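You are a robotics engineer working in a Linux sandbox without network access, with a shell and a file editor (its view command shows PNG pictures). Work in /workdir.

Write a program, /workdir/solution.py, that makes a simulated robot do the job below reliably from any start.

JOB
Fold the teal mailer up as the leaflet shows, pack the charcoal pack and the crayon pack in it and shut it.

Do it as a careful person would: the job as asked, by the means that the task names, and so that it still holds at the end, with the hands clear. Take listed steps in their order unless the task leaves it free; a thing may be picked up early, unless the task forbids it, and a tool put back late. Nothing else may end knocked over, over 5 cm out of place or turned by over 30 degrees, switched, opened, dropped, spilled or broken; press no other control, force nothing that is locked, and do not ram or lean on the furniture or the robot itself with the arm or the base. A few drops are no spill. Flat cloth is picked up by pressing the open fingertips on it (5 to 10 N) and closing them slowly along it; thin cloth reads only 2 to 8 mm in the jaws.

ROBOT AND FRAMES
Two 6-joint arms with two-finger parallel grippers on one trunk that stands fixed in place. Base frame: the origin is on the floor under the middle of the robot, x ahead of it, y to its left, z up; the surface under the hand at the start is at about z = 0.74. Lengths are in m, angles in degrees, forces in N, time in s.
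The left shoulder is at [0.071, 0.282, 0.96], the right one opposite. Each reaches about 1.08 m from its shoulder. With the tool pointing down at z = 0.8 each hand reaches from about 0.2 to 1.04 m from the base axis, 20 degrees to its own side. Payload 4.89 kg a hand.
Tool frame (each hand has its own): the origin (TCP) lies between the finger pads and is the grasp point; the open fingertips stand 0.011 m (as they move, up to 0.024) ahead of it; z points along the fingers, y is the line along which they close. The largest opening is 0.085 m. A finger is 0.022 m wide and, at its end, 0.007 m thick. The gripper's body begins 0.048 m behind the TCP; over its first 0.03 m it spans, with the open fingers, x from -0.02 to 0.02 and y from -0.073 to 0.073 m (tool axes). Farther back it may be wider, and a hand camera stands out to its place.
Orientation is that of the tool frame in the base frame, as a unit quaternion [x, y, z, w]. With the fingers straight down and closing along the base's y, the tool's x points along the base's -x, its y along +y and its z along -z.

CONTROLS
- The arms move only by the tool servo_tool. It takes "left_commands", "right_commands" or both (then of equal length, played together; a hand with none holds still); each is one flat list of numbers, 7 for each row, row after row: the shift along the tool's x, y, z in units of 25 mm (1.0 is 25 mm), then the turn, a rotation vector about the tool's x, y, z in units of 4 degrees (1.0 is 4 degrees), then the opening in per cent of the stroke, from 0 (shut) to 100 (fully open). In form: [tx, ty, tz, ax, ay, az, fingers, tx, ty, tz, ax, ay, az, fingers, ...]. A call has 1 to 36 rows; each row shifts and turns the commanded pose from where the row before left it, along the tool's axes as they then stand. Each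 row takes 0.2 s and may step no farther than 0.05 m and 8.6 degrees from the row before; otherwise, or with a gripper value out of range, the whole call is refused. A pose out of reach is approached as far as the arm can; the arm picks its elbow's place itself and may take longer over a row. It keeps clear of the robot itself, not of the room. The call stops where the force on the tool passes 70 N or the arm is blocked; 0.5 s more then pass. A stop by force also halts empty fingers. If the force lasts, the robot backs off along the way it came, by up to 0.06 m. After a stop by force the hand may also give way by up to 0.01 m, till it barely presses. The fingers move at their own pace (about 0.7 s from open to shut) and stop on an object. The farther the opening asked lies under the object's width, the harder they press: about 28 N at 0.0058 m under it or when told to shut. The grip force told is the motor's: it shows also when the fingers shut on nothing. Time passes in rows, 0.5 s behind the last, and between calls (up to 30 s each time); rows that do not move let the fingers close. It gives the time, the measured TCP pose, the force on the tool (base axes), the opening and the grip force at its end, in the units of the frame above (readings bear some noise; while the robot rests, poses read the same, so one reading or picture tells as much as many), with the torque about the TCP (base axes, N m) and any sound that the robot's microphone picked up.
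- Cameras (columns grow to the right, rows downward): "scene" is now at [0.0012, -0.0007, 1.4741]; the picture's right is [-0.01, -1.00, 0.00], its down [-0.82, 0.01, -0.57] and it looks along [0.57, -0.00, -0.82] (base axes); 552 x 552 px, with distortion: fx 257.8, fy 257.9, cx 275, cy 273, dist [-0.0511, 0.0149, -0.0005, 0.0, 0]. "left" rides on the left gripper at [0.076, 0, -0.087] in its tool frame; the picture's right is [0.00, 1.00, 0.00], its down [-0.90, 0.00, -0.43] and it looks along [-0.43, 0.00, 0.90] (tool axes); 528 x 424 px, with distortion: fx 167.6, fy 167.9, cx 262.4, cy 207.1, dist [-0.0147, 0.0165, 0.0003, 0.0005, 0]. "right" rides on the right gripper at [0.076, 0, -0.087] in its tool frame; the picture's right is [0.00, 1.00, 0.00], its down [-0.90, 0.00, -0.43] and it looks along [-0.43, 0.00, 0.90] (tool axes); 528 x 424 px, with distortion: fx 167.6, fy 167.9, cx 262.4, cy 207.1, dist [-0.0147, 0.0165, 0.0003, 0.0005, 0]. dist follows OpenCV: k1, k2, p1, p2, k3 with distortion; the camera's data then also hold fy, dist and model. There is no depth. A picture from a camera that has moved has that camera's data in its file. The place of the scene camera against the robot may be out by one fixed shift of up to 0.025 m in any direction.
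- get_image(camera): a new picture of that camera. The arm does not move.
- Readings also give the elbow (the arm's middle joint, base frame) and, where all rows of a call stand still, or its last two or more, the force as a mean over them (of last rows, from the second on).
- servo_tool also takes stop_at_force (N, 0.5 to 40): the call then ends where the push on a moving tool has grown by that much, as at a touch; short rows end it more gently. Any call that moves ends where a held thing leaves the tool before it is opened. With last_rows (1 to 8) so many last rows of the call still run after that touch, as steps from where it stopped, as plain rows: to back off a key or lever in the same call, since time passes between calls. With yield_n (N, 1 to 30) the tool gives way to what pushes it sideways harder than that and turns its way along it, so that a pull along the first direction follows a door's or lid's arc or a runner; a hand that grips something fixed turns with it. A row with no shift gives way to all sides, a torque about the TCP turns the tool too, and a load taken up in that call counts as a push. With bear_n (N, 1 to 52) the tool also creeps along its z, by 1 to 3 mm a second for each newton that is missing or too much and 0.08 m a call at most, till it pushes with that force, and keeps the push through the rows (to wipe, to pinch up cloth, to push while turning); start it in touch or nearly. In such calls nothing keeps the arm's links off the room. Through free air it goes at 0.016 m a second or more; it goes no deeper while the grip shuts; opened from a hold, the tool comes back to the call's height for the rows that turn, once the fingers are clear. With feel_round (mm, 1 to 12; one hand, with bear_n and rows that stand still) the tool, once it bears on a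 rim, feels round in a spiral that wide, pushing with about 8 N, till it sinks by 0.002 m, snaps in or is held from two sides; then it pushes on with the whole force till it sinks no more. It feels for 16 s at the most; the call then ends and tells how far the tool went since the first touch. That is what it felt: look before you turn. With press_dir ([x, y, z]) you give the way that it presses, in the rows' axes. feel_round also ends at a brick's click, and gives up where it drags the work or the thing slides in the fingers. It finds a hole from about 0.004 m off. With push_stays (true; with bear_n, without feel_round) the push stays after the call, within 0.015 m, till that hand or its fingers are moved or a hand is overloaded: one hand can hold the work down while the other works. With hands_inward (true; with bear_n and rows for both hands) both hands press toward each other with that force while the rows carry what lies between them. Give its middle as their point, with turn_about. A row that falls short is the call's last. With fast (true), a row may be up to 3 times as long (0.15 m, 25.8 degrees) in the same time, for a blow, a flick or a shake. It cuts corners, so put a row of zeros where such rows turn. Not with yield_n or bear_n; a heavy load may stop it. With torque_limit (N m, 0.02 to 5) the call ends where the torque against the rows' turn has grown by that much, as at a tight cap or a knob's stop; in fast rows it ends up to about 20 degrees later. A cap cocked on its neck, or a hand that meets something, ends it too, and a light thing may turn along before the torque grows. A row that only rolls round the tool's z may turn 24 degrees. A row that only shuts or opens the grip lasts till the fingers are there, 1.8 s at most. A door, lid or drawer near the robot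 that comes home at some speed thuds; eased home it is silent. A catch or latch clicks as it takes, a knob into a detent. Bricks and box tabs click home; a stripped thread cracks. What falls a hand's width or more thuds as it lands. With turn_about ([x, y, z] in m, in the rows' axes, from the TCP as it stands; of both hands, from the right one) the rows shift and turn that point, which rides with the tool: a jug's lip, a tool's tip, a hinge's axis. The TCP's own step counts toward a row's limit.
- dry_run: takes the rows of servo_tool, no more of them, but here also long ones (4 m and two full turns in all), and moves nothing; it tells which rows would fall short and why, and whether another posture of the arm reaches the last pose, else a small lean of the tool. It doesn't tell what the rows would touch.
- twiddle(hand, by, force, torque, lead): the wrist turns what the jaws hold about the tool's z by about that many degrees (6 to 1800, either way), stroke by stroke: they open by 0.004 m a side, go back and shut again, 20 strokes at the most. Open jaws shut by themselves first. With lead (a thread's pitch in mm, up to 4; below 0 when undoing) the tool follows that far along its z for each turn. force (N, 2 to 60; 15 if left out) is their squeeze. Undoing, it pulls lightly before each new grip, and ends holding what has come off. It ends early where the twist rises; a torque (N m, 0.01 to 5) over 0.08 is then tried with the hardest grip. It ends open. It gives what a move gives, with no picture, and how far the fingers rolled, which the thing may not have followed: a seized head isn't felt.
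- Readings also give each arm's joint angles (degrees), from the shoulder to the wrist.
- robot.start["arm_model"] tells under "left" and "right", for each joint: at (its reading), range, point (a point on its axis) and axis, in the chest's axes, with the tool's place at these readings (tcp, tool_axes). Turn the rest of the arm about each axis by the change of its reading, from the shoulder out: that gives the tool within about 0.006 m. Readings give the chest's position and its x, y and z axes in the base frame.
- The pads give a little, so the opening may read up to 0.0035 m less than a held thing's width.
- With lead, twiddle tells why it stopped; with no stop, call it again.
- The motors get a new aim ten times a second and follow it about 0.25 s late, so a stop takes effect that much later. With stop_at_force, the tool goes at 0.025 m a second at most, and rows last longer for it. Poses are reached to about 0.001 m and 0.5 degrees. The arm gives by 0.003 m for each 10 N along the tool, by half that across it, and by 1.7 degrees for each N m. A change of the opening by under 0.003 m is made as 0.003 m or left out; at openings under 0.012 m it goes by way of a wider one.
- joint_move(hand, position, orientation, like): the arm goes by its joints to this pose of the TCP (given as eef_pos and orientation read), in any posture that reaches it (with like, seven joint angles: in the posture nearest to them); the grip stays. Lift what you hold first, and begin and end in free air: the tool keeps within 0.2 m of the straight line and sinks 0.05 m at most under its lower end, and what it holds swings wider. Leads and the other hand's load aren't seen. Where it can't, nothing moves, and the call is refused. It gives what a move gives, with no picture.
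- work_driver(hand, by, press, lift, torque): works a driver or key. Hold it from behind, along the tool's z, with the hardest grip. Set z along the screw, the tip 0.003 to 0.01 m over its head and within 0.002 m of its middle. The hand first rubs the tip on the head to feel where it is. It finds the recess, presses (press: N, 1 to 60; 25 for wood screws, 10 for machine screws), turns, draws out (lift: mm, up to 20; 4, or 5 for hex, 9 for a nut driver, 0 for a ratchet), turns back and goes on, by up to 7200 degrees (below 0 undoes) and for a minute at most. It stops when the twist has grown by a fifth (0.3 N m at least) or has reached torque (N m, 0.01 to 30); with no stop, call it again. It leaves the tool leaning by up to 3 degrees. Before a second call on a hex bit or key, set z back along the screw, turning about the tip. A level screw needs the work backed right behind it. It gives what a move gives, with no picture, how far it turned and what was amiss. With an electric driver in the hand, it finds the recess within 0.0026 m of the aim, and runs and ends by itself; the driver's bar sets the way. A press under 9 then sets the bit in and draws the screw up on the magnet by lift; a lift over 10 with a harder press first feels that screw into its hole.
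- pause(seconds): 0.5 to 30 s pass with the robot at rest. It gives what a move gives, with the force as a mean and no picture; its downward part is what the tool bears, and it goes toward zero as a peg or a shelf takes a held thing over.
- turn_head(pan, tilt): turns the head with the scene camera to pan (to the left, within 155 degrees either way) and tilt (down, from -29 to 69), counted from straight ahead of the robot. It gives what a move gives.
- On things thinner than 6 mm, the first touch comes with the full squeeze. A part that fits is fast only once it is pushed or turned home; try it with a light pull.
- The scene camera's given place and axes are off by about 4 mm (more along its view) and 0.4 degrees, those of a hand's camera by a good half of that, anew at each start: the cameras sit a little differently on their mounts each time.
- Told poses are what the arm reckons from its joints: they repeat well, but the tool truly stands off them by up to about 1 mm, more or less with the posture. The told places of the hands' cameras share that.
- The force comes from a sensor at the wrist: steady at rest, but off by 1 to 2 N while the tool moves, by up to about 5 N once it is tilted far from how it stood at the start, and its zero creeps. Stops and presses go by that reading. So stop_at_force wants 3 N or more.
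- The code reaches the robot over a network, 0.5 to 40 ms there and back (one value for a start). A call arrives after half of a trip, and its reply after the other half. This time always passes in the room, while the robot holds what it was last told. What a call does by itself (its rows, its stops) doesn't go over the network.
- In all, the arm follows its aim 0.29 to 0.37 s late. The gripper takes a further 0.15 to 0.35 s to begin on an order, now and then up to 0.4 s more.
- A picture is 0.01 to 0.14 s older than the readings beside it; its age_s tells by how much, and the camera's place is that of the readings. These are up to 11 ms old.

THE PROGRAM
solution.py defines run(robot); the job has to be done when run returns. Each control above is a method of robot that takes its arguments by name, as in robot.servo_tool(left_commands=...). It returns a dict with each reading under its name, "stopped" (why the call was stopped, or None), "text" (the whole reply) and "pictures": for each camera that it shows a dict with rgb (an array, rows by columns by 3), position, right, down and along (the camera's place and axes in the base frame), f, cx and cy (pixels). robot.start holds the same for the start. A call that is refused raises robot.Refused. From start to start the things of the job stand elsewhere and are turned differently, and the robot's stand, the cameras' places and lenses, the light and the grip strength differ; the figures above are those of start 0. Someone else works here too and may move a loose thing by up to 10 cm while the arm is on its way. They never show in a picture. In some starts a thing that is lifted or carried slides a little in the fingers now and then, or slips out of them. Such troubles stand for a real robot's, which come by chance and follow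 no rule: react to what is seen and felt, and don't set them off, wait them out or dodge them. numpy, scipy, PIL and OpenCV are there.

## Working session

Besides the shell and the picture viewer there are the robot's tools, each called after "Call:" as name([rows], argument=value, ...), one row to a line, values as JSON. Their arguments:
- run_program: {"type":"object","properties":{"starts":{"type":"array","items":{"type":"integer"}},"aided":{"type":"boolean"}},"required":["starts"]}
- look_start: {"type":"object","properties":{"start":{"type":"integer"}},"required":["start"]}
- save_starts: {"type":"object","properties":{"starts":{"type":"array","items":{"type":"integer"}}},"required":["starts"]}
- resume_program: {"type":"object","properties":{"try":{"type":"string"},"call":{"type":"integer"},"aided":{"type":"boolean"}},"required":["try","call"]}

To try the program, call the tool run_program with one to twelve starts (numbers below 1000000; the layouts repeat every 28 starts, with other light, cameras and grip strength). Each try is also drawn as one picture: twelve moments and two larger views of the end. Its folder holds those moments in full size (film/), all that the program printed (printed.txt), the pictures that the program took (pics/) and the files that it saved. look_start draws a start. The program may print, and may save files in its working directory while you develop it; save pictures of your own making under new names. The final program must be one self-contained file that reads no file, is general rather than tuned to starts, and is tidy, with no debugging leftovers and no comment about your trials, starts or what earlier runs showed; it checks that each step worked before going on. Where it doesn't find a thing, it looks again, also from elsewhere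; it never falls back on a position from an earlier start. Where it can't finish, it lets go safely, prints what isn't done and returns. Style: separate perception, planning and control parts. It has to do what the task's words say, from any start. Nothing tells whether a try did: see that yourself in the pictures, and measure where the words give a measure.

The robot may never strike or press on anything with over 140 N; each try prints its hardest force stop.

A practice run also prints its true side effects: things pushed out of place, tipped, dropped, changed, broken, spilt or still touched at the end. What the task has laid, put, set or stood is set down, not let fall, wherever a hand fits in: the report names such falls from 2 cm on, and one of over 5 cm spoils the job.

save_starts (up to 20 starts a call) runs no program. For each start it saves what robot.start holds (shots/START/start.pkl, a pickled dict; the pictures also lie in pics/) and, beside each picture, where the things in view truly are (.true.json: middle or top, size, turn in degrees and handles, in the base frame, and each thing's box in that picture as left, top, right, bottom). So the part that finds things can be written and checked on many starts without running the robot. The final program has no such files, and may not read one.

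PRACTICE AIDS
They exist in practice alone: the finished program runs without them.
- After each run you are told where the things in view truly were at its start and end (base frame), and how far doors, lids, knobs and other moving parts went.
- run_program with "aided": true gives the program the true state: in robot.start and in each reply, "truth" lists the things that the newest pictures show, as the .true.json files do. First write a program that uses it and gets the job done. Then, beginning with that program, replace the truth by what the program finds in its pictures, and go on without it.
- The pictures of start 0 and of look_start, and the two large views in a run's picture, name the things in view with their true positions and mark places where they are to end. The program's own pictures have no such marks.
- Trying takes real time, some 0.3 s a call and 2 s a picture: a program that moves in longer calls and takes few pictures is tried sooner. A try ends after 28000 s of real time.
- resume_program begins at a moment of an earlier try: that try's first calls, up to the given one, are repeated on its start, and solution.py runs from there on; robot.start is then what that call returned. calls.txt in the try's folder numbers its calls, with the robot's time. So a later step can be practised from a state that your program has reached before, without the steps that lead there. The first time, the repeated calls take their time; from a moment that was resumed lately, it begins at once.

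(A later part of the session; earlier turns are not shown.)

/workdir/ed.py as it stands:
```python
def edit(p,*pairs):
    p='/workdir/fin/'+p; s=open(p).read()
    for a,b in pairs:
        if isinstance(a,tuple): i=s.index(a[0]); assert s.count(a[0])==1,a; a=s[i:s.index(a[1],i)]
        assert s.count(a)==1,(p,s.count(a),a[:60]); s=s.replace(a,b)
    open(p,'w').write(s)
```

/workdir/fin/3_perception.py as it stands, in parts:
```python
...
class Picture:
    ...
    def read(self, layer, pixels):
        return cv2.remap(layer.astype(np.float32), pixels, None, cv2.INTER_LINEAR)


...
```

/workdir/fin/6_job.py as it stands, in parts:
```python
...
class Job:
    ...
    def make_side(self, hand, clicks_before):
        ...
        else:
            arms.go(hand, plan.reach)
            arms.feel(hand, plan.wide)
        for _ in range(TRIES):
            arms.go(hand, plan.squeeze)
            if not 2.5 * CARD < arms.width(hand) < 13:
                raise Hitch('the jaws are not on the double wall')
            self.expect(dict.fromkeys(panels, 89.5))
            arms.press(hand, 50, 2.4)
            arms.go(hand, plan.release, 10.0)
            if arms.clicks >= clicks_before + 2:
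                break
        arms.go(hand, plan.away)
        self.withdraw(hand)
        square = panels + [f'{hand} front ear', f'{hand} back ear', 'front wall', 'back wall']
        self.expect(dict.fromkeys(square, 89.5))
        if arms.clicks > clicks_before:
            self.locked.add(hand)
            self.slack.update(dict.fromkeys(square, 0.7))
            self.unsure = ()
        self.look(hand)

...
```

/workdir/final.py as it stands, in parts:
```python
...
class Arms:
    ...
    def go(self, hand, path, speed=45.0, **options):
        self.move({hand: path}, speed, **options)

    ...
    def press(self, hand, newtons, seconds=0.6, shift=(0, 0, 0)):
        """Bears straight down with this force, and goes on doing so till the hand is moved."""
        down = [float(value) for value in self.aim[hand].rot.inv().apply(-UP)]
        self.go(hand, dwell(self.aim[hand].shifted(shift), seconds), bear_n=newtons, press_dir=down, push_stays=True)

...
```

```bash
cd /workdir; grep -nE "make_side|roll_side|get_under" runs/072_start147/log.txt | cut -c1-220; echo; grep -nE "make_side|roll_side|get_under" runs/072_start142/log.txt | cut -c1-220
```

```text
134:128 269s straighten_back_wall:3<make_side R[ 62 141 170]F3w0 |[-0.1 0.1 0. ]   
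135:129 277s straighten_back_wall:4<make_side R[ 61 99 183]F3w0 BW=87 |[0.2 1.1 0. ]   
136:130 279s straighten_back_wall:4<make_side R[ 62 141 170]F3w0 |[0.2 1.1 0. ]   
137:131 281s straighten_back_wall:5<make_side R[211 141 230]F3w0 |[-0.1 0.3 -0.2]   
140:134 288s get_under_side:2<roll_side L[-29 -55 50]F1w3 R[260 -8 12]F2w0 BW=83 FW=83 LOW=4 |[-1.5 -1.3 -0.2] tilt9   
141:135 290s get_under_side:4<roll_side R[216 -8 7]F2w0 |[-1.5 -1.5 -0.4] tilt9   
142:136 292s get_under_side:8<roll_side L[-25 -54 30]F1w3 R[220 -8 18]F2w0 FW=88 LOW=1 RIW=6 ROW=12 RWT=6 |[-0.5 0.9 0.1] tilt1   
143:137 293s get_under_side:9<roll_side L[-26 -53 27]F12w3 |[-1.3 0.9 0.1]   
144:138 296s roll_side:7<make_side R[111 -10 116]F2w0 RBE=88 RFE=89 ROW=85 |[-1.5 1.1 0.3]   
145:139 305s roll_side:8<make_side R[91 -1 11]F2w30 RIW=75 ROW=89 RWT=85 |[-0.5 0.9 0.1]   
146:140 307s roll_side:8<make_side R[97 -1 13]F3w14 RIW=103 RWT=71 |[-0.5 0.9 0.1]   
147:141 310s make_side:11 R[99 23 24]F4w17 |[-0.1 1.7 0.4]   
148:142 312s make_side:16 R[100 24 24]F21w9 RIW=110 |[-0.5 1.7 0.3]   
149:143 316s make_side:20 R[99 24 23]F49w10 RIW=106 RWT=75 |[-0.5 1.7 0.3]   
150:144 318s make_side:21 R[101 24 19]F1w18 BW=88 RIW=95 RWT=85 |[-0.9 1.7 0.4]  click, click 
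151:145 319s make_side:24 R[100 -10 94]F1w30 |[-0.3 0.9 0.1]   
152:146 322s withdraw:2<make_side R[169 57 219]F0w0 |[-0.5 0.9 0.1]   
153:147 323s look:3<make_side R[169 57 219]F1w0 |[-0.5 0.9 0.1]   
159:153 333s steady:7<make_side R[ 24 -54 80]F1w44 |[-0.1 0. 0. ]   
160:154 336s steady:8<make_side R[ 23 -54 30]F1w44 |[-0.1 0. 0. ]   
161:155 339s steady:9<make_side R[ 23 -54 30]F0w3 |[ 0.2 -0.1 -0.3]   
162:156 341s steady:16<make_side R[ 23 -53 30]F12w3 |[-0.1 0. 0. ]   
165:159 345s get_under_side:2<roll_side R[ 29 -54 52]F1w3 L[-260 -9 13]F1w0 |[ 3.8 -0.1 -0.1] tilt5   
166:160 347s get_under_side:4<roll_side L[-216 -9 8]F2w0 |[ 3.8 -0.5 -0.1] tilt5   
167:161 349s get_under_side:8<roll_side R[ 25 -53 30]F1w3 L[-219 -9 18]F1w0 LIW=6 LOW=12 LWT=6 |[1. 0.7 0.1] tilt1   
168:162 350s get_under_side:9<roll_side R[ 25 -53 29]F9w3 |[1.6 0.7 0.1]   
169:163 354s roll_side:7<make_side L[-111 -10 116]F1w0 LFE=89 LOW=85 |[ 1.8 0.9 -0.1]   
170:164 362s roll_side:8<make_side L[-90 -0 11]F3w29 LBE=90 LIW=62 LOW=90 LWT=98 |[0.8 0.7 0.1]   
171:165 365s roll_side:8<make_side L[-98 -0 13]F4w14 LIW=104 LWT=71 |[0. 0.7 0.1]   
172:166 367s make_side:11 L[-100 24 23]F2w16 LIW=106 |[ 0.4 1.7 -0.4]   
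173:167 370s make_side:16 L[-100 24 24]F13w9 LIW=110 |[ 0.8 1.5 -0.1]   
174:168 373s make_side:20 L[-99 24 22]F48w10 LIW=100 LWT=81 |[ 0.8 1.5 -0.1]  click, click 
175:169 375s make_side:21 L[-100 25 16]F3w18 LIW=85 LWT=95 |[ 1. 1.7 -0.4]   
176:170 377s make_side:24 L[-101 -10 95]F2w30 |[ 0.8 0.9 -0.1]   
177:171 379s withdraw:2<make_side L[-169 56 220]F0w0 |[1. 0.7 0.1]   
178:172 380s look:3<make_side L[-170 56 220]F1w0 |[0.8 0.7 0.1]   

139:133 285s straighten_back_wall:3<make_side R[ 62 142 169]F3w0 |[-0.1 -0.1 -0.3]   
140:134 293s straighten_back_wall:4<make_side R[ 62 98 182]F3w0 BW=87 |[ 0.1 -0.1 -0.3]   
141:135 294s straighten_back_wall:4<make_side R[ 62 142 169]F3w0 |[ 0.1 -0.1 -0.3]   
142:136 296s straighten_back_wall:5<make_side R[213 141 229]F3w0 |[ 0.2 0. -0.2]   
145:139 303s get_under_side:2<roll_side L[-29 -55 52]F1w3 R[260 -11 13]F2w0 BW=84 FW=83 LOW=3 |[-1.1 -1.7 -0.2] tilt9   
146:140 305s get_under_side:4<roll_side R[216 -11 8]F2w0 |[-1.1 -1.7 -0.2] tilt9   
147:141 307s get_under_side:8<roll_side L[-24 -54 30]F1w3 R[220 -11 19]F1w0 FW=90 LOW=1 RIW=6 ROW=13 RWT=7 |[ 0.5 -0.5 -0.1]   
148:142 308s get_under_side:9<roll_side L[-24 -54 30]F11w3 |[ 0.5 -0.5 -0.1]   
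149:143 312s roll_side:7<make_side R[111 -10 116]F1w0 RBE=89 ROW=86 |[ 0.3 -0.3 0.1]   
150:144 320s roll_side:8<make_side R[90 0 12]F3w30 RIW=67 ROW=89 RWT=91 |[0.3 0.3 0.1]   
151:145 321s roll_side:8<make_side R[90 0 12]F2w30 |[0.3 0.3 0.1] stopped in row 1 (right hand): the held thing left the tool; the commanded pose is now the measured one  
152:146 324s roll_side:8<make_side R[99 -0 15]F3w16 RIW=100 RWT=73 |[ 2.1 0.6 -0.1]   
153:147 326s make_side:11 R[98 23 24]F5w18 RIW=94 RWT=76 |[1.7 0.8 0.1]   
154:148 329s make_side:16 R[100 24 25]F19w9 RIW=109 RWT=71 |[0.9 0.7 0.2]   
155:149 332s make_side:20 R[100 24 17]F53w10 BW=88 RIW=89 RWT=91 |[0.7 1.3 0.2]  click, click 
156:150 334s make_side:21 R[100 24 20]F1w18 |[0.7 1.3 0.2]   
157:151 337s make_side:24 R[101 -7 93]F2w30 |[0.7 0.7 0.2]   
158:152 339s withdraw:2<make_side R[169 56 219]F1w0 |[0.5 0.7 0.1]   
159:153 340s look:3<make_side R[169 56 220]F1w0 |[0.5 0.7 0.1]   
165:159 351s steady:7<make_side R[ 24 -54 80]F1w44 |[ 0.4 -0.3 0.1]   
166:160 354s steady:8<make_side R[ 24 -55 30]F1w44 |[ 0.4 -0.3 0.1]   
167:161 357s steady:9<make_side R[ 24 -54 30]F1w3 |[ 0.4 -0.3 0.1]   
168:162 358s steady:16<make_side R[ 24 -54 30]F10w3 |[ 0.4 -0.3 0.1]   
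171:165 362s get_under_side:2<roll_side R[ 30 -54 52]F1w3 L[-261 -10 13]F4w0 |[ 3.1 -0.5 -0.1] tilt5   
172:166 365s get_under_side:4<roll_side L[-217 -11 7]F3w0 |[ 3.1 -0.5 -0.1] tilt5   
173:167 366s get_under_side:8<roll_side R[ 25 -54 30]F1w3 L[-221 -10 18]F3w0 LIW=5 LOW=12 LWT=6 |[ 0.7 -0.5 -0.2]   
174:168 368s get_under_side:9<roll_side R[ 25 -54 30]F11w3 |[ 0.7 -0.5 -0.2]   
175:169 371s roll_side:7<make_side L[-111 -11 116]F2w0 LFE=89 LOW=85 |[ 0.7 0.5 -0.2]   
176:170 380s roll_side:8<make_side L[-90 -1 11]F2w30 LBE=90 LIW=60 LOW=90 LWT=99 |[ 0.7 0.5 -0.2]   
177:171 382s roll_side:8<make_side L[-97 -0 14]F3w16 LIW=101 LWT=72 |[ 0.3 0.5 -0.2]   
178:172 384s make_side:11 L[-100 24 24]F2w17 LIW=106 LWT=70 |[ 0.1 1.7 -0.5]   
179:173 387s make_side:16 L[-100 23 24]F16w9 LIW=108 |[ 0.1 1.5 -0.3]   
180:174 390s make_side:20 L[-100 24 17]F48w10 LIW=87 LWT=94 |[ 0.1 1.7 -0.5]  click, click 
181:175 392s make_side:21 L[-100 25 18]F1w18 |[ 0.3 1.3 -0.5]   
182:176 394s make_side:24 L[-100 -11 94]F1w30 |[ 0.3 1.3 -0.4]   
183:177 396s withdraw:2<make_side L[-169 55 219]F1w0 |[ 0.6 0.5 -0.2]   
184:178 397s look:3<make_side L[-169 55 220]F1w0 |[ 0.6 0.5 -0.2]   
```

```bash
cd /workdir; cp -r fin fin_072; python3 - <<'E'
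exec(open('ed.py').read())
edit('6_job.py',("""            arms.press(hand, 50, 2.4)
            arms.go(hand, plan.release, 10.0)
            if arms.clicks >= clicks_before + 2:
                break
""","""            arms.press(hand, 50, 2.4)
            both_tabs_home = arms.clicks >= clicks_before + 2
            arms.go(hand, plan.release, 10.0)
            if both_tabs_home:
                break
"""))
E
cat fin/3_perception.py
```

```text
# =============================================================== perception

WOOD = vec(148, 106, 69)  # the colour that the table is given in every picture


class Picture:
    """One picture: where points fall in it, and which of its pixels are teal, warm (wood, cut edges) or neither."""

    def __init__(self, camera, data, mount=np.zeros(6)):
        self.camera, self.data = camera, data
        self.remount(mount)
        red, green, blue = cv2.split(self._balanced())
        self.warmth = red - 0.5 * green
        self.teal = (green > 1.25 * red + 3) & (blue < 1.12 * green + 4)
        self.warm = (blue < 0.66 * red - 3) & (green < 0.9 * red)
        self.orange = red - green > np.clip(0.38 * red, 20, 58)
        self.wood = self.warm & (red - blue > 44)
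        self.drab = ~self.teal & ~(self.warm & (red - blue > 38))

    def _balanced(self):
        """The picture with the light's and the camera's colour cast taken out, as judged by the table top."""
        rgb = cv2.GaussianBlur(self.data['rgb'].astype(np.float32), (0, 0), 0.7)
        table = np.vstack([Chart(half=(250, 550), cell=10.0).of(self, rgb).reshape(-1, 3), WOOD])
        table = table[table[:, 0] > 1.12 * table[:, 1] + 3]
        table = table[table[:, 0] > 0.55 * np.percentile(table[:, 0], 90)]
        return rgb * np.float32(WOOD / np.median(table, 0))

    def remount(self, mount):
        """Corrects the told place of the camera by a shift (mm) and a turn (radians) in its own axes."""
        axes = np.array([self.data[key] for key in ('right', 'down', 'along')], float)
        self.eye = 1000 * np.array(self.data['position'], float) + mount[:3] @ axes
        self.axes = cv2.Rodrigues(mount[3:])[0].T @ axes

    def pixels(self, points):
        local = (points - self.eye) @ self.axes.T
        x, y = (local[..., k] / np.maximum(local[..., 2], 1e-3) for k in (0, 1))
        k1, k2, p1, p2, k3 = self.data['dist']
        r2 = np.minimum(x * x + y * y, 6.0)
        radial = 1 + r2 * (k1 + r2 * (k2 + r2 * k3))
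        column = self.data['cx'] + self.data['f'] * (x * radial + 2 * p1 * x * y + p2 * (r2 + 2 * x * x))
        row = self.data['cy'] + self.data['fy'] * (y * radial + p1 * (r2 + 2 * y * y) + 2 * p2 * x * y)
        return np.clip(np.stack([column, row], -1), -9, 9999).astype(np.float32)

    def read(self, layer, pixels):
        return cv2.remap(layer.astype(np.float32), pixels, None, cv2.INTER_LINEAR)


class Chart:
    """The table top seen from straight above, as cells; rows run along the base's x and columns along its y."""

    def __init__(self, centre=AHEAD.origin, half=(600, 850), cell=3.0):
        self.cell = cell
        self.corner = np.array(centre[:2], float) - half
        rows, columns = np.mgrid[:int(2 * half[0] / cell) + 1, :int(2 * half[1] / cell) + 1]
        self.points = np.dstack([self.corner[0] + cell * rows, self.corner[1] + cell * columns,
                                 np.full(rows.shape, TABLE_TOP)])

    def cells(self, points):
        return ((points[..., :2] - self.corner) / self.cell)[..., ::-1]

    def of(self, picture, layer, height=0.0):
        return picture.read(layer, picture.pixels(self.points + height * UP))

    def draw(self, polygons):
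        canvas = np.zeros(self.points.shape[:2], np.uint8)
        for polygon in polygons:
            cv2.fillConvexPoly(canvas, cv2.convexHull(np.int32(16 * self.cells(polygon))), 1, shift=4)
        return canvas

    def room(self, free, open_sides=False):
        """For each cell, how far it lies from the nearest one that is not free."""
        padded = np.pad(np.uint8(free), 1, constant_values=open_sides)
        return self.cell * cv2.distanceTransform(padded, cv2.DIST_L2, 5)[1:-1, 1:-1]

    def distance_to(self, polygons):
        return self.room(1 - self.draw(polygons), open_sides=True)


def on_table(eye, points):
    """Where the points appear to lie on the table top, seen from the eye."""
    return eye + (points - eye) * (eye[2] - TABLE_TOP) / np.maximum(eye[2] - points[:, 2:], 30)


def best_cover(picture, inside, around, shape, near, turns, span, size, cell):
    """The frame, within a span of one that is near, in which a shape lies best on one layer and amid another.

    shape(frame) gives convex bodies that reach up to size from the frame's origin. Also gives the score, up to 2."""
    chart, stencil = Chart(near.origin, (span + size,) * 2, cell), Chart(near.origin, (size, size), cell)
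    layers = [chart.of(picture, layer) for layer in (inside, around)]
    best = (near, -np.inf)
    for by in turns:
        turned = Frame(near.origin, wrap(near.yaw + by))
        body = stencil.draw([on_table(picture.eye, corners) for corners in shape(turned)])
        border = np.float32(stencil.room(1 - body, open_sides=True) < 15) - body
        cover = sum(cv2.matchTemplate(layer, np.float32(part / max(part.sum(), 1)), cv2.TM_CCORR)
                    for layer, part in zip(layers, (body, border)))
        _, score, _, (column, row) = cv2.minMaxLoc(cover)
        if score > best[1]:
            best = (Frame(near.origin[:2] + cell * vec(row, column) - span, turned.yaw), score)
    return best


def search_mailer(picture, mailer, turns, span):
    """The mailer at the rough place where it best covers the teal in the picture."""
    teal = picture.teal.astype(np.float32)
    frame, _ = best_cover(picture, teal - picture.warm, -teal, lambda f: mailer.moved(f).faces(),
                          mailer.frame, turns, span, 320, 4.0)
    return mailer.moved(frame)


def pack_pixels(picture, name):
    """The pixels that have a pack's colour, with its print filled in."""
    colour = picture.orange if name == 'crayon pack' else picture.drab
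    return cv2.morphologyEx(np.uint8(colour), cv2.MORPH_CLOSE, np.ones((5, 5), np.uint8)) > 0


def find_pack(picture, name, near, span, bottom=0.0):
    """The frame of a pack that lies flat at a height, within a span of a frame that is near it; or None."""
    colour, least = pack_pixels(picture, name), 1.42 if name == 'crayon pack' else 1.68

    def shape(frame):
        return [pack_corners(name, frame, bottom)]

    size = 132 + 4 * bottom
    frame, _ = best_cover(picture, colour, ~colour, shape, near, range(0, 180, 10), span, size, 4.0)
    frame, score = best_cover(picture, colour, ~colour, shape, frame, range(-12, 13, 2), 24, size, 1.0)
    return frame if score > least else None


def pack_shift(picture, name, near, bottom):
    """How far a pack at a height is shifted along its length from a frame whose X points toward the camera."""
    length, width, height = PACKS[name]
    along, shifts = np.arange(-70, 124), np.arange(-60, 61)
    top = near.out([(x, y, bottom + height) for x in along for y in np.linspace(-0.35, 0.35, 9) * width])
    share = picture.read(pack_pixels(picture, name), picture.pixels(top.reshape(len(along), -1, 3))).mean(1)
    cover = (np.abs(along - shifts[:, None]) < length / 2) @ (share - 0.5)
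    return shifts[(cover - 0.05 * np.abs(shifts)).argmax()]


def table_top(picture, chart):
    """The cells of the chart that show the bare table."""
    wood = cv2.morphologyEx(np.uint8(chart.of(picture, picture.wood) > 0.5), cv2.MORPH_OPEN, np.ones((3, 3), np.uint8))
    _, labels, stats, _ = cv2.connectedComponentsWithStats(wood)
    areas = stats[:, cv2.CC_STAT_AREA] * (np.arange(len(stats)) > 0)
    return (labels > 0) & (areas[labels] > 0.25 * areas.max())


def whole_table(picture, chart, mailer, packs):
    """The cells of the chart that belong to the table top: bare, or hidden by the mailer or a pack."""
    things = mailer.faces() + [on_table(picture.eye, pack_corners(*item)) for item in packs.items()]
    return table_top(picture, chart) | (chart.distance_to(things) < 25)


def find_edge(picture, chart):
    """The frame on the table's front edge straight ahead of the robot, with Y pointing onto the table; or None."""
    top = table_top(picture, chart)
    columns = np.flatnonzero(top.any(0))
    if len(columns) < 20:
        return None
    steps = np.arange(-12, 12.1, 0.5)
    first = chart.points[top.argmax(0)[columns], columns]
    probes = picture.pixels(first[:, None] + np.outer(steps, (1, 0, 0)))
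    rise = np.maximum(np.diff(picture.read(picture.warmth, probes)), 0) ** 3
    x, y = first[:, 0] + rise @ (steps[1:] - 0.25) / (rise.sum(1) + 1e-9), first[:, 1]
    bare = picture.read(picture.drab, probes)[:, :10].mean(1) > 0.5
    line = vec(0, np.median(x[bare]) if bare.any() else 0)
    for within in (12, 6, 3):
        kept = bare & (np.abs(x - np.polyval(line, y)) < within)
        if kept.sum() * chart.cell < 120:
            return None
        line = np.polyfit(y[kept], x[kept], 1)
    return Frame((line[1], 0), SQUARE - np.degrees(np.arctan(line[0])))


class Edges:
    """The borders between teal and not teal that a mailer would show in a picture, matched with those it shows."""

    def __init__(self, picture, mailer, reach):
        owners = np.concatenate([np.full(len(p.rim), k) for k, p in enumerate(PANELS.values())])
        points = np.vstack([mailer.out(name, p.rim) for name, p in PANELS.items()])
        tangents = np.vstack([p.tangents @ mailer.placed[name][0].T for name, p in PANELS.items()])
        sides = unit(np.cross(points - picture.eye, tangents) + 1e-9)
        met, teal = mailer.cast(picture.eye, np.vstack([points - sides, points + sides]))
        met, teal = met.reshape(2, -1), teal.reshape(2, -1)
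        shown = (teal[0] != teal[1]) & (met == owners).any(0)
        self.owners, self.points = owners[shown], points[shown]
        self.sides = sides[shown] * np.where(teal[0, shown], 1, -1)[:, None]
        self.pixel = np.linalg.norm(self.points - picture.eye, axis=1) / picture.data['f']
        self._match(picture, reach)

    def _match(self, picture, reach):
        """Looks across each border, up to reach pixels to either side, for the step from teal to warm."""
        steps = np.arange(-reach - 2.5, reach + 2.6, 0.5)
        probes = picture.pixels(self.points[:, None] + self.sides[:, None] * np.outer(self.pixel, steps)[..., None])
        warmth, teal, warm = (picture.read(layer, probes) for layer in (picture.warmth, picture.teal, picture.warm))
        rise = warmth[:, 6:-2] - warmth[:, 2:-6]
        peak = (rise[:, 1:-1] >= rise[:, :-2]) & (rise[:, 1:-1] > rise[:, 2:]) & (teal[:, :-10] > 0.5)
        strong = np.where(peak & (rise[:, 1:-1] > 12), rise[:, 1:-1], 0)
        best = (strong * np.exp(-(steps[5:-5] / (1.3 * reach)) ** 2)).argmax(1)
        before, at, after = (rise[np.arange(len(best)), best + k] for k in range(3))
        self.offsets = steps[5 + best] + 0.25 * (after - before) / np.maximum(2 * at - before - after, 1e-3)
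        self.matched = strong.max(1) > 0
        self.strength = np.clip(at / 35, 0, 1) * self.matched
        middle = len(steps) // 2
        self.in_view = (np.maximum(teal, warm)[:, [middle - 5, middle + 5]] > 0.5).all(1)

    def agreement(self, crease=None):
        """How many border points, of all panels or those beyond a crease, the picture bears out and belies."""
        mine = np.array([crease is None or hangs_on(name, crease) for name in PANELS])[self.owners]
        borne = self.matched & (np.abs(self.offsets) < 2)
        return int((mine & borne).sum()), int((mine & ~borne & self.in_view).sum())


def fit_mailer(pictures, mailer, slack, mounts=None, reaches=(10, 7, 4, 3, 2.5)):
    """Moves the mailer, and bends the creases that have slack, till its borders lie on those in the pictures.

    Where mounts are given (by camera), they are corrected along with it."""
    creases, cameras, expected = list(slack), list(mounts or ()), mailer
    sigma = np.r_[40, 40, 0.4, np.radians([slack[c] for c in creases]), ([3] * 3 + [0.005] * 3) * len(cameras)]
    for reach in reaches:
        bends = np.radians([mailer.angles[c] - expected.angles[c] for c in creases])
        strayed = np.concatenate([np.zeros(3), bends, *(mounts[c] for c in cameras)])
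        rows, misses = [np.diag(1 / sigma)], [-strayed / sigma]
        for picture in pictures:
            edges = Edges(picture, mailer, reach)

            def swing(axis, through):
                return (np.cross(axis, edges.points - through) * edges.sides).sum(1)

            columns = [edges.sides[:, 0], edges.sides[:, 1], swing(UP, mailer.frame.origin)]
            for crease in creases:
                beyond = np.array([hangs_on(name, crease) for name in PANELS])[edges.owners]
                panel = PANELS[crease]
                columns.append(beyond * swing(mailer.placed[crease][0] @ panel.axis, mailer.out(crease, panel.hinge)))
            for camera in cameras:
                effects = [*(picture.axes @ edges.sides.T), *(swing(axis, picture.eye) for axis in picture.axes)]
                columns += [-effect * (camera == picture.camera) for effect in effects]
            weights = edges.strength / np.sqrt(1 + (edges.offsets / (0.25 * reach)) ** 2)
            rows.append(np.array(columns).T * (weights / edges.pixel)[:, None])
            misses.append(edges.offsets * weights)
        step = np.linalg.lstsq(np.vstack(rows), np.concatenate(misses), rcond=None)[0]
        frame = Frame(mailer.frame.origin[:2] + step[:2], mailer.frame.yaw + np.degrees(step[2]))
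        mailer = mailer.moved(frame).bent({c: mailer.angles[c] + np.degrees(d) for c, d in zip(creases, step[3:])})
        for camera, change in zip(cameras, step[3 + len(creases):].reshape(-1, 6)):
            mounts[camera] = mounts[camera] + change
        for picture in pictures:
            if picture.camera in cameras:
                picture.remount(mounts[picture.camera])
    return mailer


def agreement(pictures, mailer, crease=None):
    return np.sum([Edges(picture, mailer, 2.5).agreement(crease) for picture in pictures], 0)


def find_angle(pictures, mailer, crease):
    """The angle of a crease that the pictures bear out best; the angle it was taken to have wins a near tie."""
    def merit(angle):
        borne, belied = agreement(pictures, mailer.bent({crease: angle}))
        return borne - belied - 0.04 * abs(angle - mailer.angles[crease])

    lowest, highest = (-48, 96) if crease == 'lid' else (-24, 111) if 'ear' in crease else (-6, 111)
    return max(np.r_[mailer.angles[crease], lowest:highest:3], key=merit)


def track_mailer(pictures, mailer, slack, unsure=()):
    """The mailer as the pictures show it, starting from how it is taken to stand; None where they don't show it."""
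    def settle(guess):
        if unsure:
            guess = fit_mailer(pictures, guess, slack)
            for crease in unsure:
                guess = guess.bent({crease: find_angle(pictures, guess, crease)})
        guess = fit_mailer(pictures, guess, slack)
        return (guess, *agreement(pictures, guess))

    def merit(result):
        return result[1] - result[2]

    guesses = [mailer] + [mailer.bent(dict(zip(unsure, angles))) for angles in LOOSE_SIDES if len(unsure) == 3]
    found, borne, belied = max(map(settle, guesses), key=merit)
    if borne < 40 or borne < 3 * belied:
        other = settle(search_mailer(pictures[0], found, range(-48, 49, 6), 160))
        found, borne, belied = max((found, borne, belied), other, key=merit)
    return found if borne >= 25 and borne > 1.3 * belied else None


class Eyes:
    """Takes pictures, corrected by what is known of how each camera sits on its mount."""

    def __init__(self, robot):
        self.robot = robot
        self.mounts = {camera: np.zeros(6) for camera in ('scene', *HANDS)}

    def take(self, camera):
        return Picture(camera, self.robot.get_image(camera=camera)['pictures'][camera], self.mounts[camera])

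    def calibrate(self, pictures, mailer, cameras):
        """Corrects the cameras' mounts so that all the pictures show the mailer in one place, which it returns."""
        mounts = {camera: self.mounts[camera] for camera in cameras}
        mailer = fit_mailer(pictures, mailer, {}, mounts, (14, 10, 7, 4, 3, 2.5, 2.5))
        self.mounts.update(mounts)
        return mailer
```

```bash
cd /workdir; sed -n 1,330p fin/4_planning.py
```

```text
# ================================================================= planning

UPRIGHT = Rot.from_quat([0, 1, 0, 0])
CAMERA_ON_TOOL = vec(76, 0, -111)  # from between the shut fingertips
LONGEST_STRETCH = 803.0  # a little short of a straight arm
NOTCH = vec(149.5, 55)  # where an ear's end meets a side wall's edge, in each quarter of the blank
GRIP_HEIGHT = 7.0  # of the fingertips, above the underside of a pack that they hold
DEEPEST = 19.0  # any lower in the mailer, the open fingers would wedge between its front and back walls


# ---- poses of a hand

def stance(spin=0.0, lean_x=0.0, lean_y=0.0):
    """Fingers down, jaws along X and camera toward -Y; then spun, and the wrist leant toward +X and +Y."""
    return turn('x', -lean_y) * turn('y', lean_x) * turn('z', 90 + spin) * UPRIGHT


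def slant(hand, azimuth, lean, spin=0.0):
    """The wrist leant to the hand's own side, and by the azimuth toward +Y; jaws level, camera on top, then spun."""
    s = SIDE[hand]
    return turn('z', 90 - s * (90 - azimuth)) * turn('y', lean) * stance(s * spin - 90)


def tip_reach(opening):
    """How far the fingertips stand ahead of the TCP at this opening."""
    return np.sqrt(57.5 ** 2 - (opening / 2 - 5.7) ** 2) - 33.1


class Pose:
    """A hand's pose in the base frame: the point midway between the fingertips, the rotation, the opening."""

    def __init__(self, tip, rot, opening):
        self.tip, self.rot, self.opening = np.array(tip, float), rot, float(opening)

    @property
    def tcp(self):
        return self.tip - self.rot.apply([0, 0, tip_reach(self.opening)])

    def angles(self):
        """The lean (a level rotation vector) and the spin about the fingers that make up the rotation."""
        _, _, z, w = (self.rot * UPRIGHT.inv()).as_quat()
        spin = wrap(2 * np.degrees(np.arctan2(z, w)))
        lean = (self.rot * UPRIGHT.inv() * turn('z', -spin)).as_rotvec(degrees=True)
        return vec(lean[0], lean[1], spin)

    def lowest(self):
        """The height of the fingertips' lowest corner."""
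        return self.tip[2] - np.abs(self.rot.inv().apply(UP)[:2]) @ (11, self.opening / 2 + 7)

    def ground(self):
        """The frame on the table under the fingertips, with X toward the hand's camera."""
        x, y, _ = self.rot.apply([1, 0, 0])
        return Frame(self.tip, np.degrees(np.arctan2(y, x)))

    def shifted(self, by):
        return Pose(self.tip + by, self.rot, self.opening)

    def opened(self, opening):
        return Pose(self.tip, self.rot, opening)

    def toward(self, other, part):
        """A pose on the way to another; the hand's camera never swings through the side away from the robot."""
        lean_x, lean_y, spin = self.angles() + (other.angles() - self.angles()) * part
        rot = Rot.from_rotvec([lean_x, lean_y, 0], degrees=True) * turn('z', spin) * UPRIGHT
        return Pose(self.tip + (other.tip - self.tip) * part, rot, self.opening + (other.opening - self.opening) * part)


def place(frame, point, rot, opening=0.0, on_tool=(0, 0, 0)):
    """The pose that puts a spot of the tool (in its axes, from between the fingertips) at a point of the frame."""
    return Pose(frame.out(np.asarray(point, float) - rot.apply(on_tool)), frame.rot * rot, opening)


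class Flap:
    """A panel on its crease: a point of the crease, the way it lies flat and the way it stands when folded."""

    def __init__(self, crease, flat, folded):
        self.crease, self.flat, self.folded = (np.array(v, float) for v in (crease, flat, folded))

    def point(self, angle, radius):
        return self.crease + radius * (self.flat * cosd(angle) + self.folded * sind(angle))

    def normal(self, angle):
        return self.folded * cosd(angle) - self.flat * sind(angle)

    def touch(self, frame, angle, radius, rot, opening=0.0, finger=0, gap=0.0):
        """The pose in which the shut fingertips, or one finger (1 or -1 along the tool's y), lie on its outer face."""
        normal = self.normal(angle)
        across = np.abs(rot.inv().apply(normal))
        half = 11 * across[0] + (3.5 if finger else 7) * across[1]
        return place(frame, self.point(angle, radius) - normal * (CARD / 2 + half + gap), rot, opening,
                     (0, finger * (opening / 2 + 3.5), 0))


def shoulder(hand):
    return vec(60, -SIDE[hand] * 420, 960)


def stretch(hand, pose):
    """How far the upper arm and the forearm have to span for this pose, by the lengths of the wrist's links."""
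    along = pose.rot.apply(UP)
    x, y, z = pose.tcp - 242 * along - shoulder(hand)
    radial = np.sqrt(max(x * x + y * y - 134 ** 2, 1))
    heading = np.arctan2(y, x) - SIDE[hand] * np.arctan2(134, radial)
    link = unit(vec(-along[2], along[0] * np.cos(heading) + along[1] * np.sin(heading)))
    return np.linalg.norm(vec(radial, z) - 100 * link)


def within_reach(hand, pose):
    """The pose with its wrist leant toward the shoulder as far as the arm needs, and the fingers kept off the table."""
    axis = unit(np.cross(-pose.rot.apply(UP), (shoulder(hand) - pose.tip) * (1, 1, 0)))
    for lean in np.arange(0, 40, 0.5):
        leant = Pose(pose.tip, Rot.from_rotvec(axis * lean, degrees=True) * pose.rot, pose.opening)
        if stretch(hand, leant) < LONGEST_STRETCH:
            break
    return leant.shifted(max(0, min(pose.lowest(), TABLE_TOP + 2) - leant.lowest()) * UP)


def sweep(start, end, step=15):
    return np.linspace(start, end, int(np.ceil(abs(end - start) / step)) + 1)


def dwell(pose, seconds):
    return [pose] * int(5 * seconds)


def aside(frame, hand, length, up=0.0):
    return frame.rot.apply([SIDE[hand] * length, 0, up])


# ---- where the hands wait and look

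def parked(hand):
    """Out of the head camera's view of the table."""
    return place(Frame((480, 0), SQUARE), (SIDE[hand] * 520, 0, 290), stance())


def over_blank(frame, hand, side=130, height=340, spin=0.0):
    """The hand's camera above the flat blank, however that is turned."""
    above = Frame(frame.out(BLANK_MIDDLE), SQUARE)
    return place(above, (SIDE[hand] * side, -35, height), stance(SIDE[hand] * spin), on_tool=CAMERA_ON_TOOL)


def station(frame, hand):
    """The hand's camera above its side of the mailer, clear of the raised lid and of the other hand."""
    return place(frame, (SIDE[hand] * 170, -20, 330), stance(), on_tool=CAMERA_ON_TOOL)


def gate(frame, hand, opening=0.0):
    """The way between a hand's station and the mailer's walls, in front of the lid's wings."""
    return place(frame, (SIDE[hand] * 185, -50, 150), stance(SIDE[hand] * 20, SIDE[hand] * 10), opening)


def viewpoint_shifts(hand):
    """From where a hand waits to the places that it looks at the mailer from, one after the other."""
    return [vec(ahead, -SIDE[hand] * out, up) for ahead, out, up in ((0, 0, 0), (-50, 40, 50), (0, 110, 110))]


def calibration_poses(frame, hand):
    return [over_blank(frame, hand, 70, height, spin) for spin, height in ((0, 230), (-90, 320), (0, 340), (90, 320))]


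def search_poses(hand):
    """Places from which the hand's camera covers its half of the table."""
    return [place(Frame((x, -SIDE[hand] * y), SQUARE), (0, 0, 270), stance())
            for x, y in ((520, 400), (740, 400), (700, 150), (500, 150))]


def retreat(pose, width):
    """The jaws opened from what is between them, then drawn back along the fingers and up above the walls."""
    pose = pose.opened(min(85, max(pose.opening, width + 12)) if width > 1.5 else 0)
    back = pose.shifted(-45 * pose.rot.apply(UP))
    return dwell(pose, 0.8) + [back, back.shifted(max(0, TABLE_TOP + 110 - back.tip[2]) * UP)]


def well_clear(hand, pose):
    return pose.shifted(vec(0, -SIDE[hand] * 120, 20))


# ---- sliding the blank

def blank_at(middle, yaw):
    return Frame(middle - turn('z', yaw).apply(BLANK_MIDDLE), yaw)


def at_edge(edge):
    """The blank squared up, with its front wall jutting out over the table's edge."""
    return Frame(edge.out((0, 57, 0)), edge.yaw)


def away_from_edge(edge):
    """Where the mailer has room for the hands on all sides."""
    return Frame(edge.out((0, max(110, 545 - edge.origin[0]), 0)), edge.yaw)


def between(start, end):
    """Frames from one to the other, with the middle of the blank going straight."""
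    a, b, by = start.out(BLANK_MIDDLE), end.out(BLANK_MIDDLE), wrap(end.yaw - start.yaw)
    count = int(max(np.linalg.norm(b - a) / 10, abs(by) / 3.5)) + 2
    return [blank_at(a + (b - a) * part, start.yaw + by * part) for part in np.linspace(0, 1, count)]


def squared(frame, spot, yaw):
    return np.linalg.norm(frame.out(BLANK_MIDDLE) - spot) < 60 and abs(wrap(frame.yaw - yaw)) < 12


def turning_stroke(frame, spot, yaw):
    """One stroke that takes the blank to the spot and turns it toward the yaw, between two opposite notches.

    Returns the frames that it goes through and each hand's notch. The hands stay within 70 degrees of abreast."""
    bearing = np.degrees(np.arctan2(frame.origin[1], frame.origin[0]))
    options = []
    for quarter in ((1, 1), (1, -1), (-1, 1), (-1, -1)):
        skew = wrap(frame.yaw - SQUARE + np.degrees(np.arctan2(23 * quarter[1], 54 * quarter[0])))
        by = np.clip(wrap(yaw - frame.yaw), -70 - skew, 70 - skew)
        awkward = max(abs(skew), abs(skew - bearing))
        options.append((max(awkward, 76), abs(wrap(yaw - frame.yaw - by)), awkward, by, quarter))
    *_, by, quarter = min(options)
    there = blank_at(spot, frame.yaw)
    frames = between(frame, there) + between(there, blank_at(spot, frame.yaw + by))
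    return frames, {hand: SIDE[hand] * NOTCH * quarter for hand in HANDS}


def off_the_edge(frame, edge):
    """How far the blank lies behind its place at the edge, and by how much its skew adds to that on either side."""
    return at_edge(edge).into(frame.origin)[1], 205 * abs(sind(frame.yaw - edge.yaw))


def edge_stroke(frame, edge):
    """A push on both side walls' edges: from behind to the table's edge or, where the blank is past that, back."""
    depth, skew = off_the_edge(frame, edge)
    behind = depth > skew - 2
    goal = at_edge(edge).out((edge.into(frame.origin)[0], 0 if behind else max(depth, 0) + skew + 12, 0))
    points = {hand: vec(SIDE[hand] * 198, 50 if behind else -50) for hand in HANDS}
    return between(frame, Frame(goal, edge.yaw)), points


def stroke_plan(frames, points):
    """Each hand's way down beside its point of the blank's rim, its way with it through the frames, and up again."""
    quarter_turns = round((SQUARE - frames[0].yaw - wrap(frames[-1].yaw - frames[0].yaw) / 2) / 90)
    half = vec(11, 7) if quarter_turns % 2 else vec(7, 11)

    def beside(*stops):
        return {hand: [place(frame, (*point + np.sign(point) * (half + play), 0.6 + height), stance(90 * quarter_turns))
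                       for frame, play, height in stops] for hand, point in points.items()}

    first, last = frames[0], frames[-1]
    along = [(frame, (1.5, 0.5), 0) for frame in frames + [last] * 2]
    return Plan(down=beside((first, 10, 110), (first, 10, 25)),
                push=beside((first, 10, 5), (first, 10, 0), (first, 10, 0), (first, 5, 0), *along, (last, 6, 0)),
                up=beside((last, 6, 110)))


class Workspace:
    """The use of the table: the spot where the blank is turned, what the work sweeps over, where a pack may wait."""

    def __init__(self, chart, table, mailer, edge):
        self.chart = chart
        x, y, _ = np.moveaxis(edge.into(chart.points.reshape(-1, 3)).reshape(chart.points.shape), -1, 0)
        table = table & (y > 0)
        free_depth = y[~table & (np.abs(x) < BLANK_RADIUS) & (y > 250)].min(initial=600)
        self.spot = edge.out((0, np.clip(free_depth - BLANK_RADIUS - 35, 125, 190), 0))
        self.clearance = chart.distance_to(self._swept(mailer, edge))
        self.room = (chart.room(table) > 20) & (y < free_depth - 50)

    def _swept(self, mailer, edge):
        """The outlines on the table that the flat blank, and the fingers that reach under it, will pass over."""
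        frames = [mailer.frame]
        while not squared(frames[-1], self.spot, edge.yaw):
            frames += turning_stroke(frames[-1], self.spot, edge.yaw)[0]
        frames += between(frames[-1], at_edge(edge)) + between(at_edge(edge), away_from_edge(edge))
        behind_lid = at_edge(edge).out([(40, 220, 0), (40, 300, 0), (190, 330, 0), (190, 220, 0)])
        beside_walls = away_from_edge(edge).out([(x, y, 0) for x in (-275, 275) for y in (-35, 15)])
        return [face for frame in frames for face in mailer.moved(frame).faces()] + [behind_lid, beside_walls]

    def spares(self, name, frame):
        """Whether the work passes by a pack that lies here."""
        return (self.clearance[self.chart.draw([pack_corners(name, frame)]) > 0] > 15).all()

    def parking_place(self, name, packs):
        """The nearest frame, on the pack's own side, in which it and the fingers round it are in no way; or None."""
        points, now = self.chart.points, packs[name].origin
        x, y = points[..., 0], points[..., 1]
        reachable = (y * now[1] > 0) & (np.hypot(x - 70, np.abs(y) - 280) < 780) & (np.abs(y) < 560)
        apart = self.chart.distance_to([pack_corners(*item) for item in packs.items() if item[0] != name]) > 30
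        for margin in (55, 40, 25):
            free, options = np.uint8(self.room & apart & (self.clearance > margin)), []
            for yaw, size in ((0, PACKS[name][:2] + (6, 24)), (90, PACKS[name][1::-1] + (24, 6))):
                fits = (cv2.erode(free, np.ones(np.int32(size / self.chart.cell), np.uint8)) > 0) & reachable
                options += [(np.linalg.norm(point - now), *point[:2], yaw) for point in points[fits]]
            if options:
                _, *origin, yaw = min(options)
                return Frame(origin, yaw)
        return None


# ---- the front and back walls

def seesaw_plan(frame):
    """The left hand presses the jutting front wall down, which tips the lid up for the right one to get under it."""
    def on_wall(height):
        return place(frame, (-45, -104, height), stance(0, -15))

    def under_lid(back, up=0.0):
        return place(frame, (62 + back * cosd(25), 243 + back * sind(25), 13 + up), slant('right', 25, 60))

    over_lid = place(frame, (130, 200, 110), stance(-30, 20))
    return Plan(reach={'left': [on_wall(120), on_wall(30), on_wall(20)],
                       'right': [over_lid, under_lid(60, 40), under_lid(60, 8)]},
                tip={'left': on_wall(-5), 'right': under_lid(60)},
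                slip_under=under_lid(0),
                release=[on_wall(height) for height in (-2, 1, 5, 40)])


def lid_prop(frame, angle, radius=189, lean=60):
    """The right hand's fingers behind the back wall and the lid, which rise as one."""
    return Flap((62, 54, CARD / 2), (0, 1, 0), UP).touch(frame, angle, radius, slant('right', 25, lean))


def way_behind_lid(frame, angle):
    ready = lid_prop(frame, angle)
    return [ready.shifted(aside(frame, 'right', 150, up)) for up in (60, 0)] + [ready]


def back_wall_plan(frame, start):
    """The back wall is raised with the floor held down; then, with the hold moved out of its way, creased hard."""
    def props(angles):
        return [lid_prop(frame, angle) for angle in angles]

    onto_wall = [lid_prop(frame, *at) for at in ((132, 150, 60), (132, 100, 35), (132, 56, 5), (136, 54, 5))]
```

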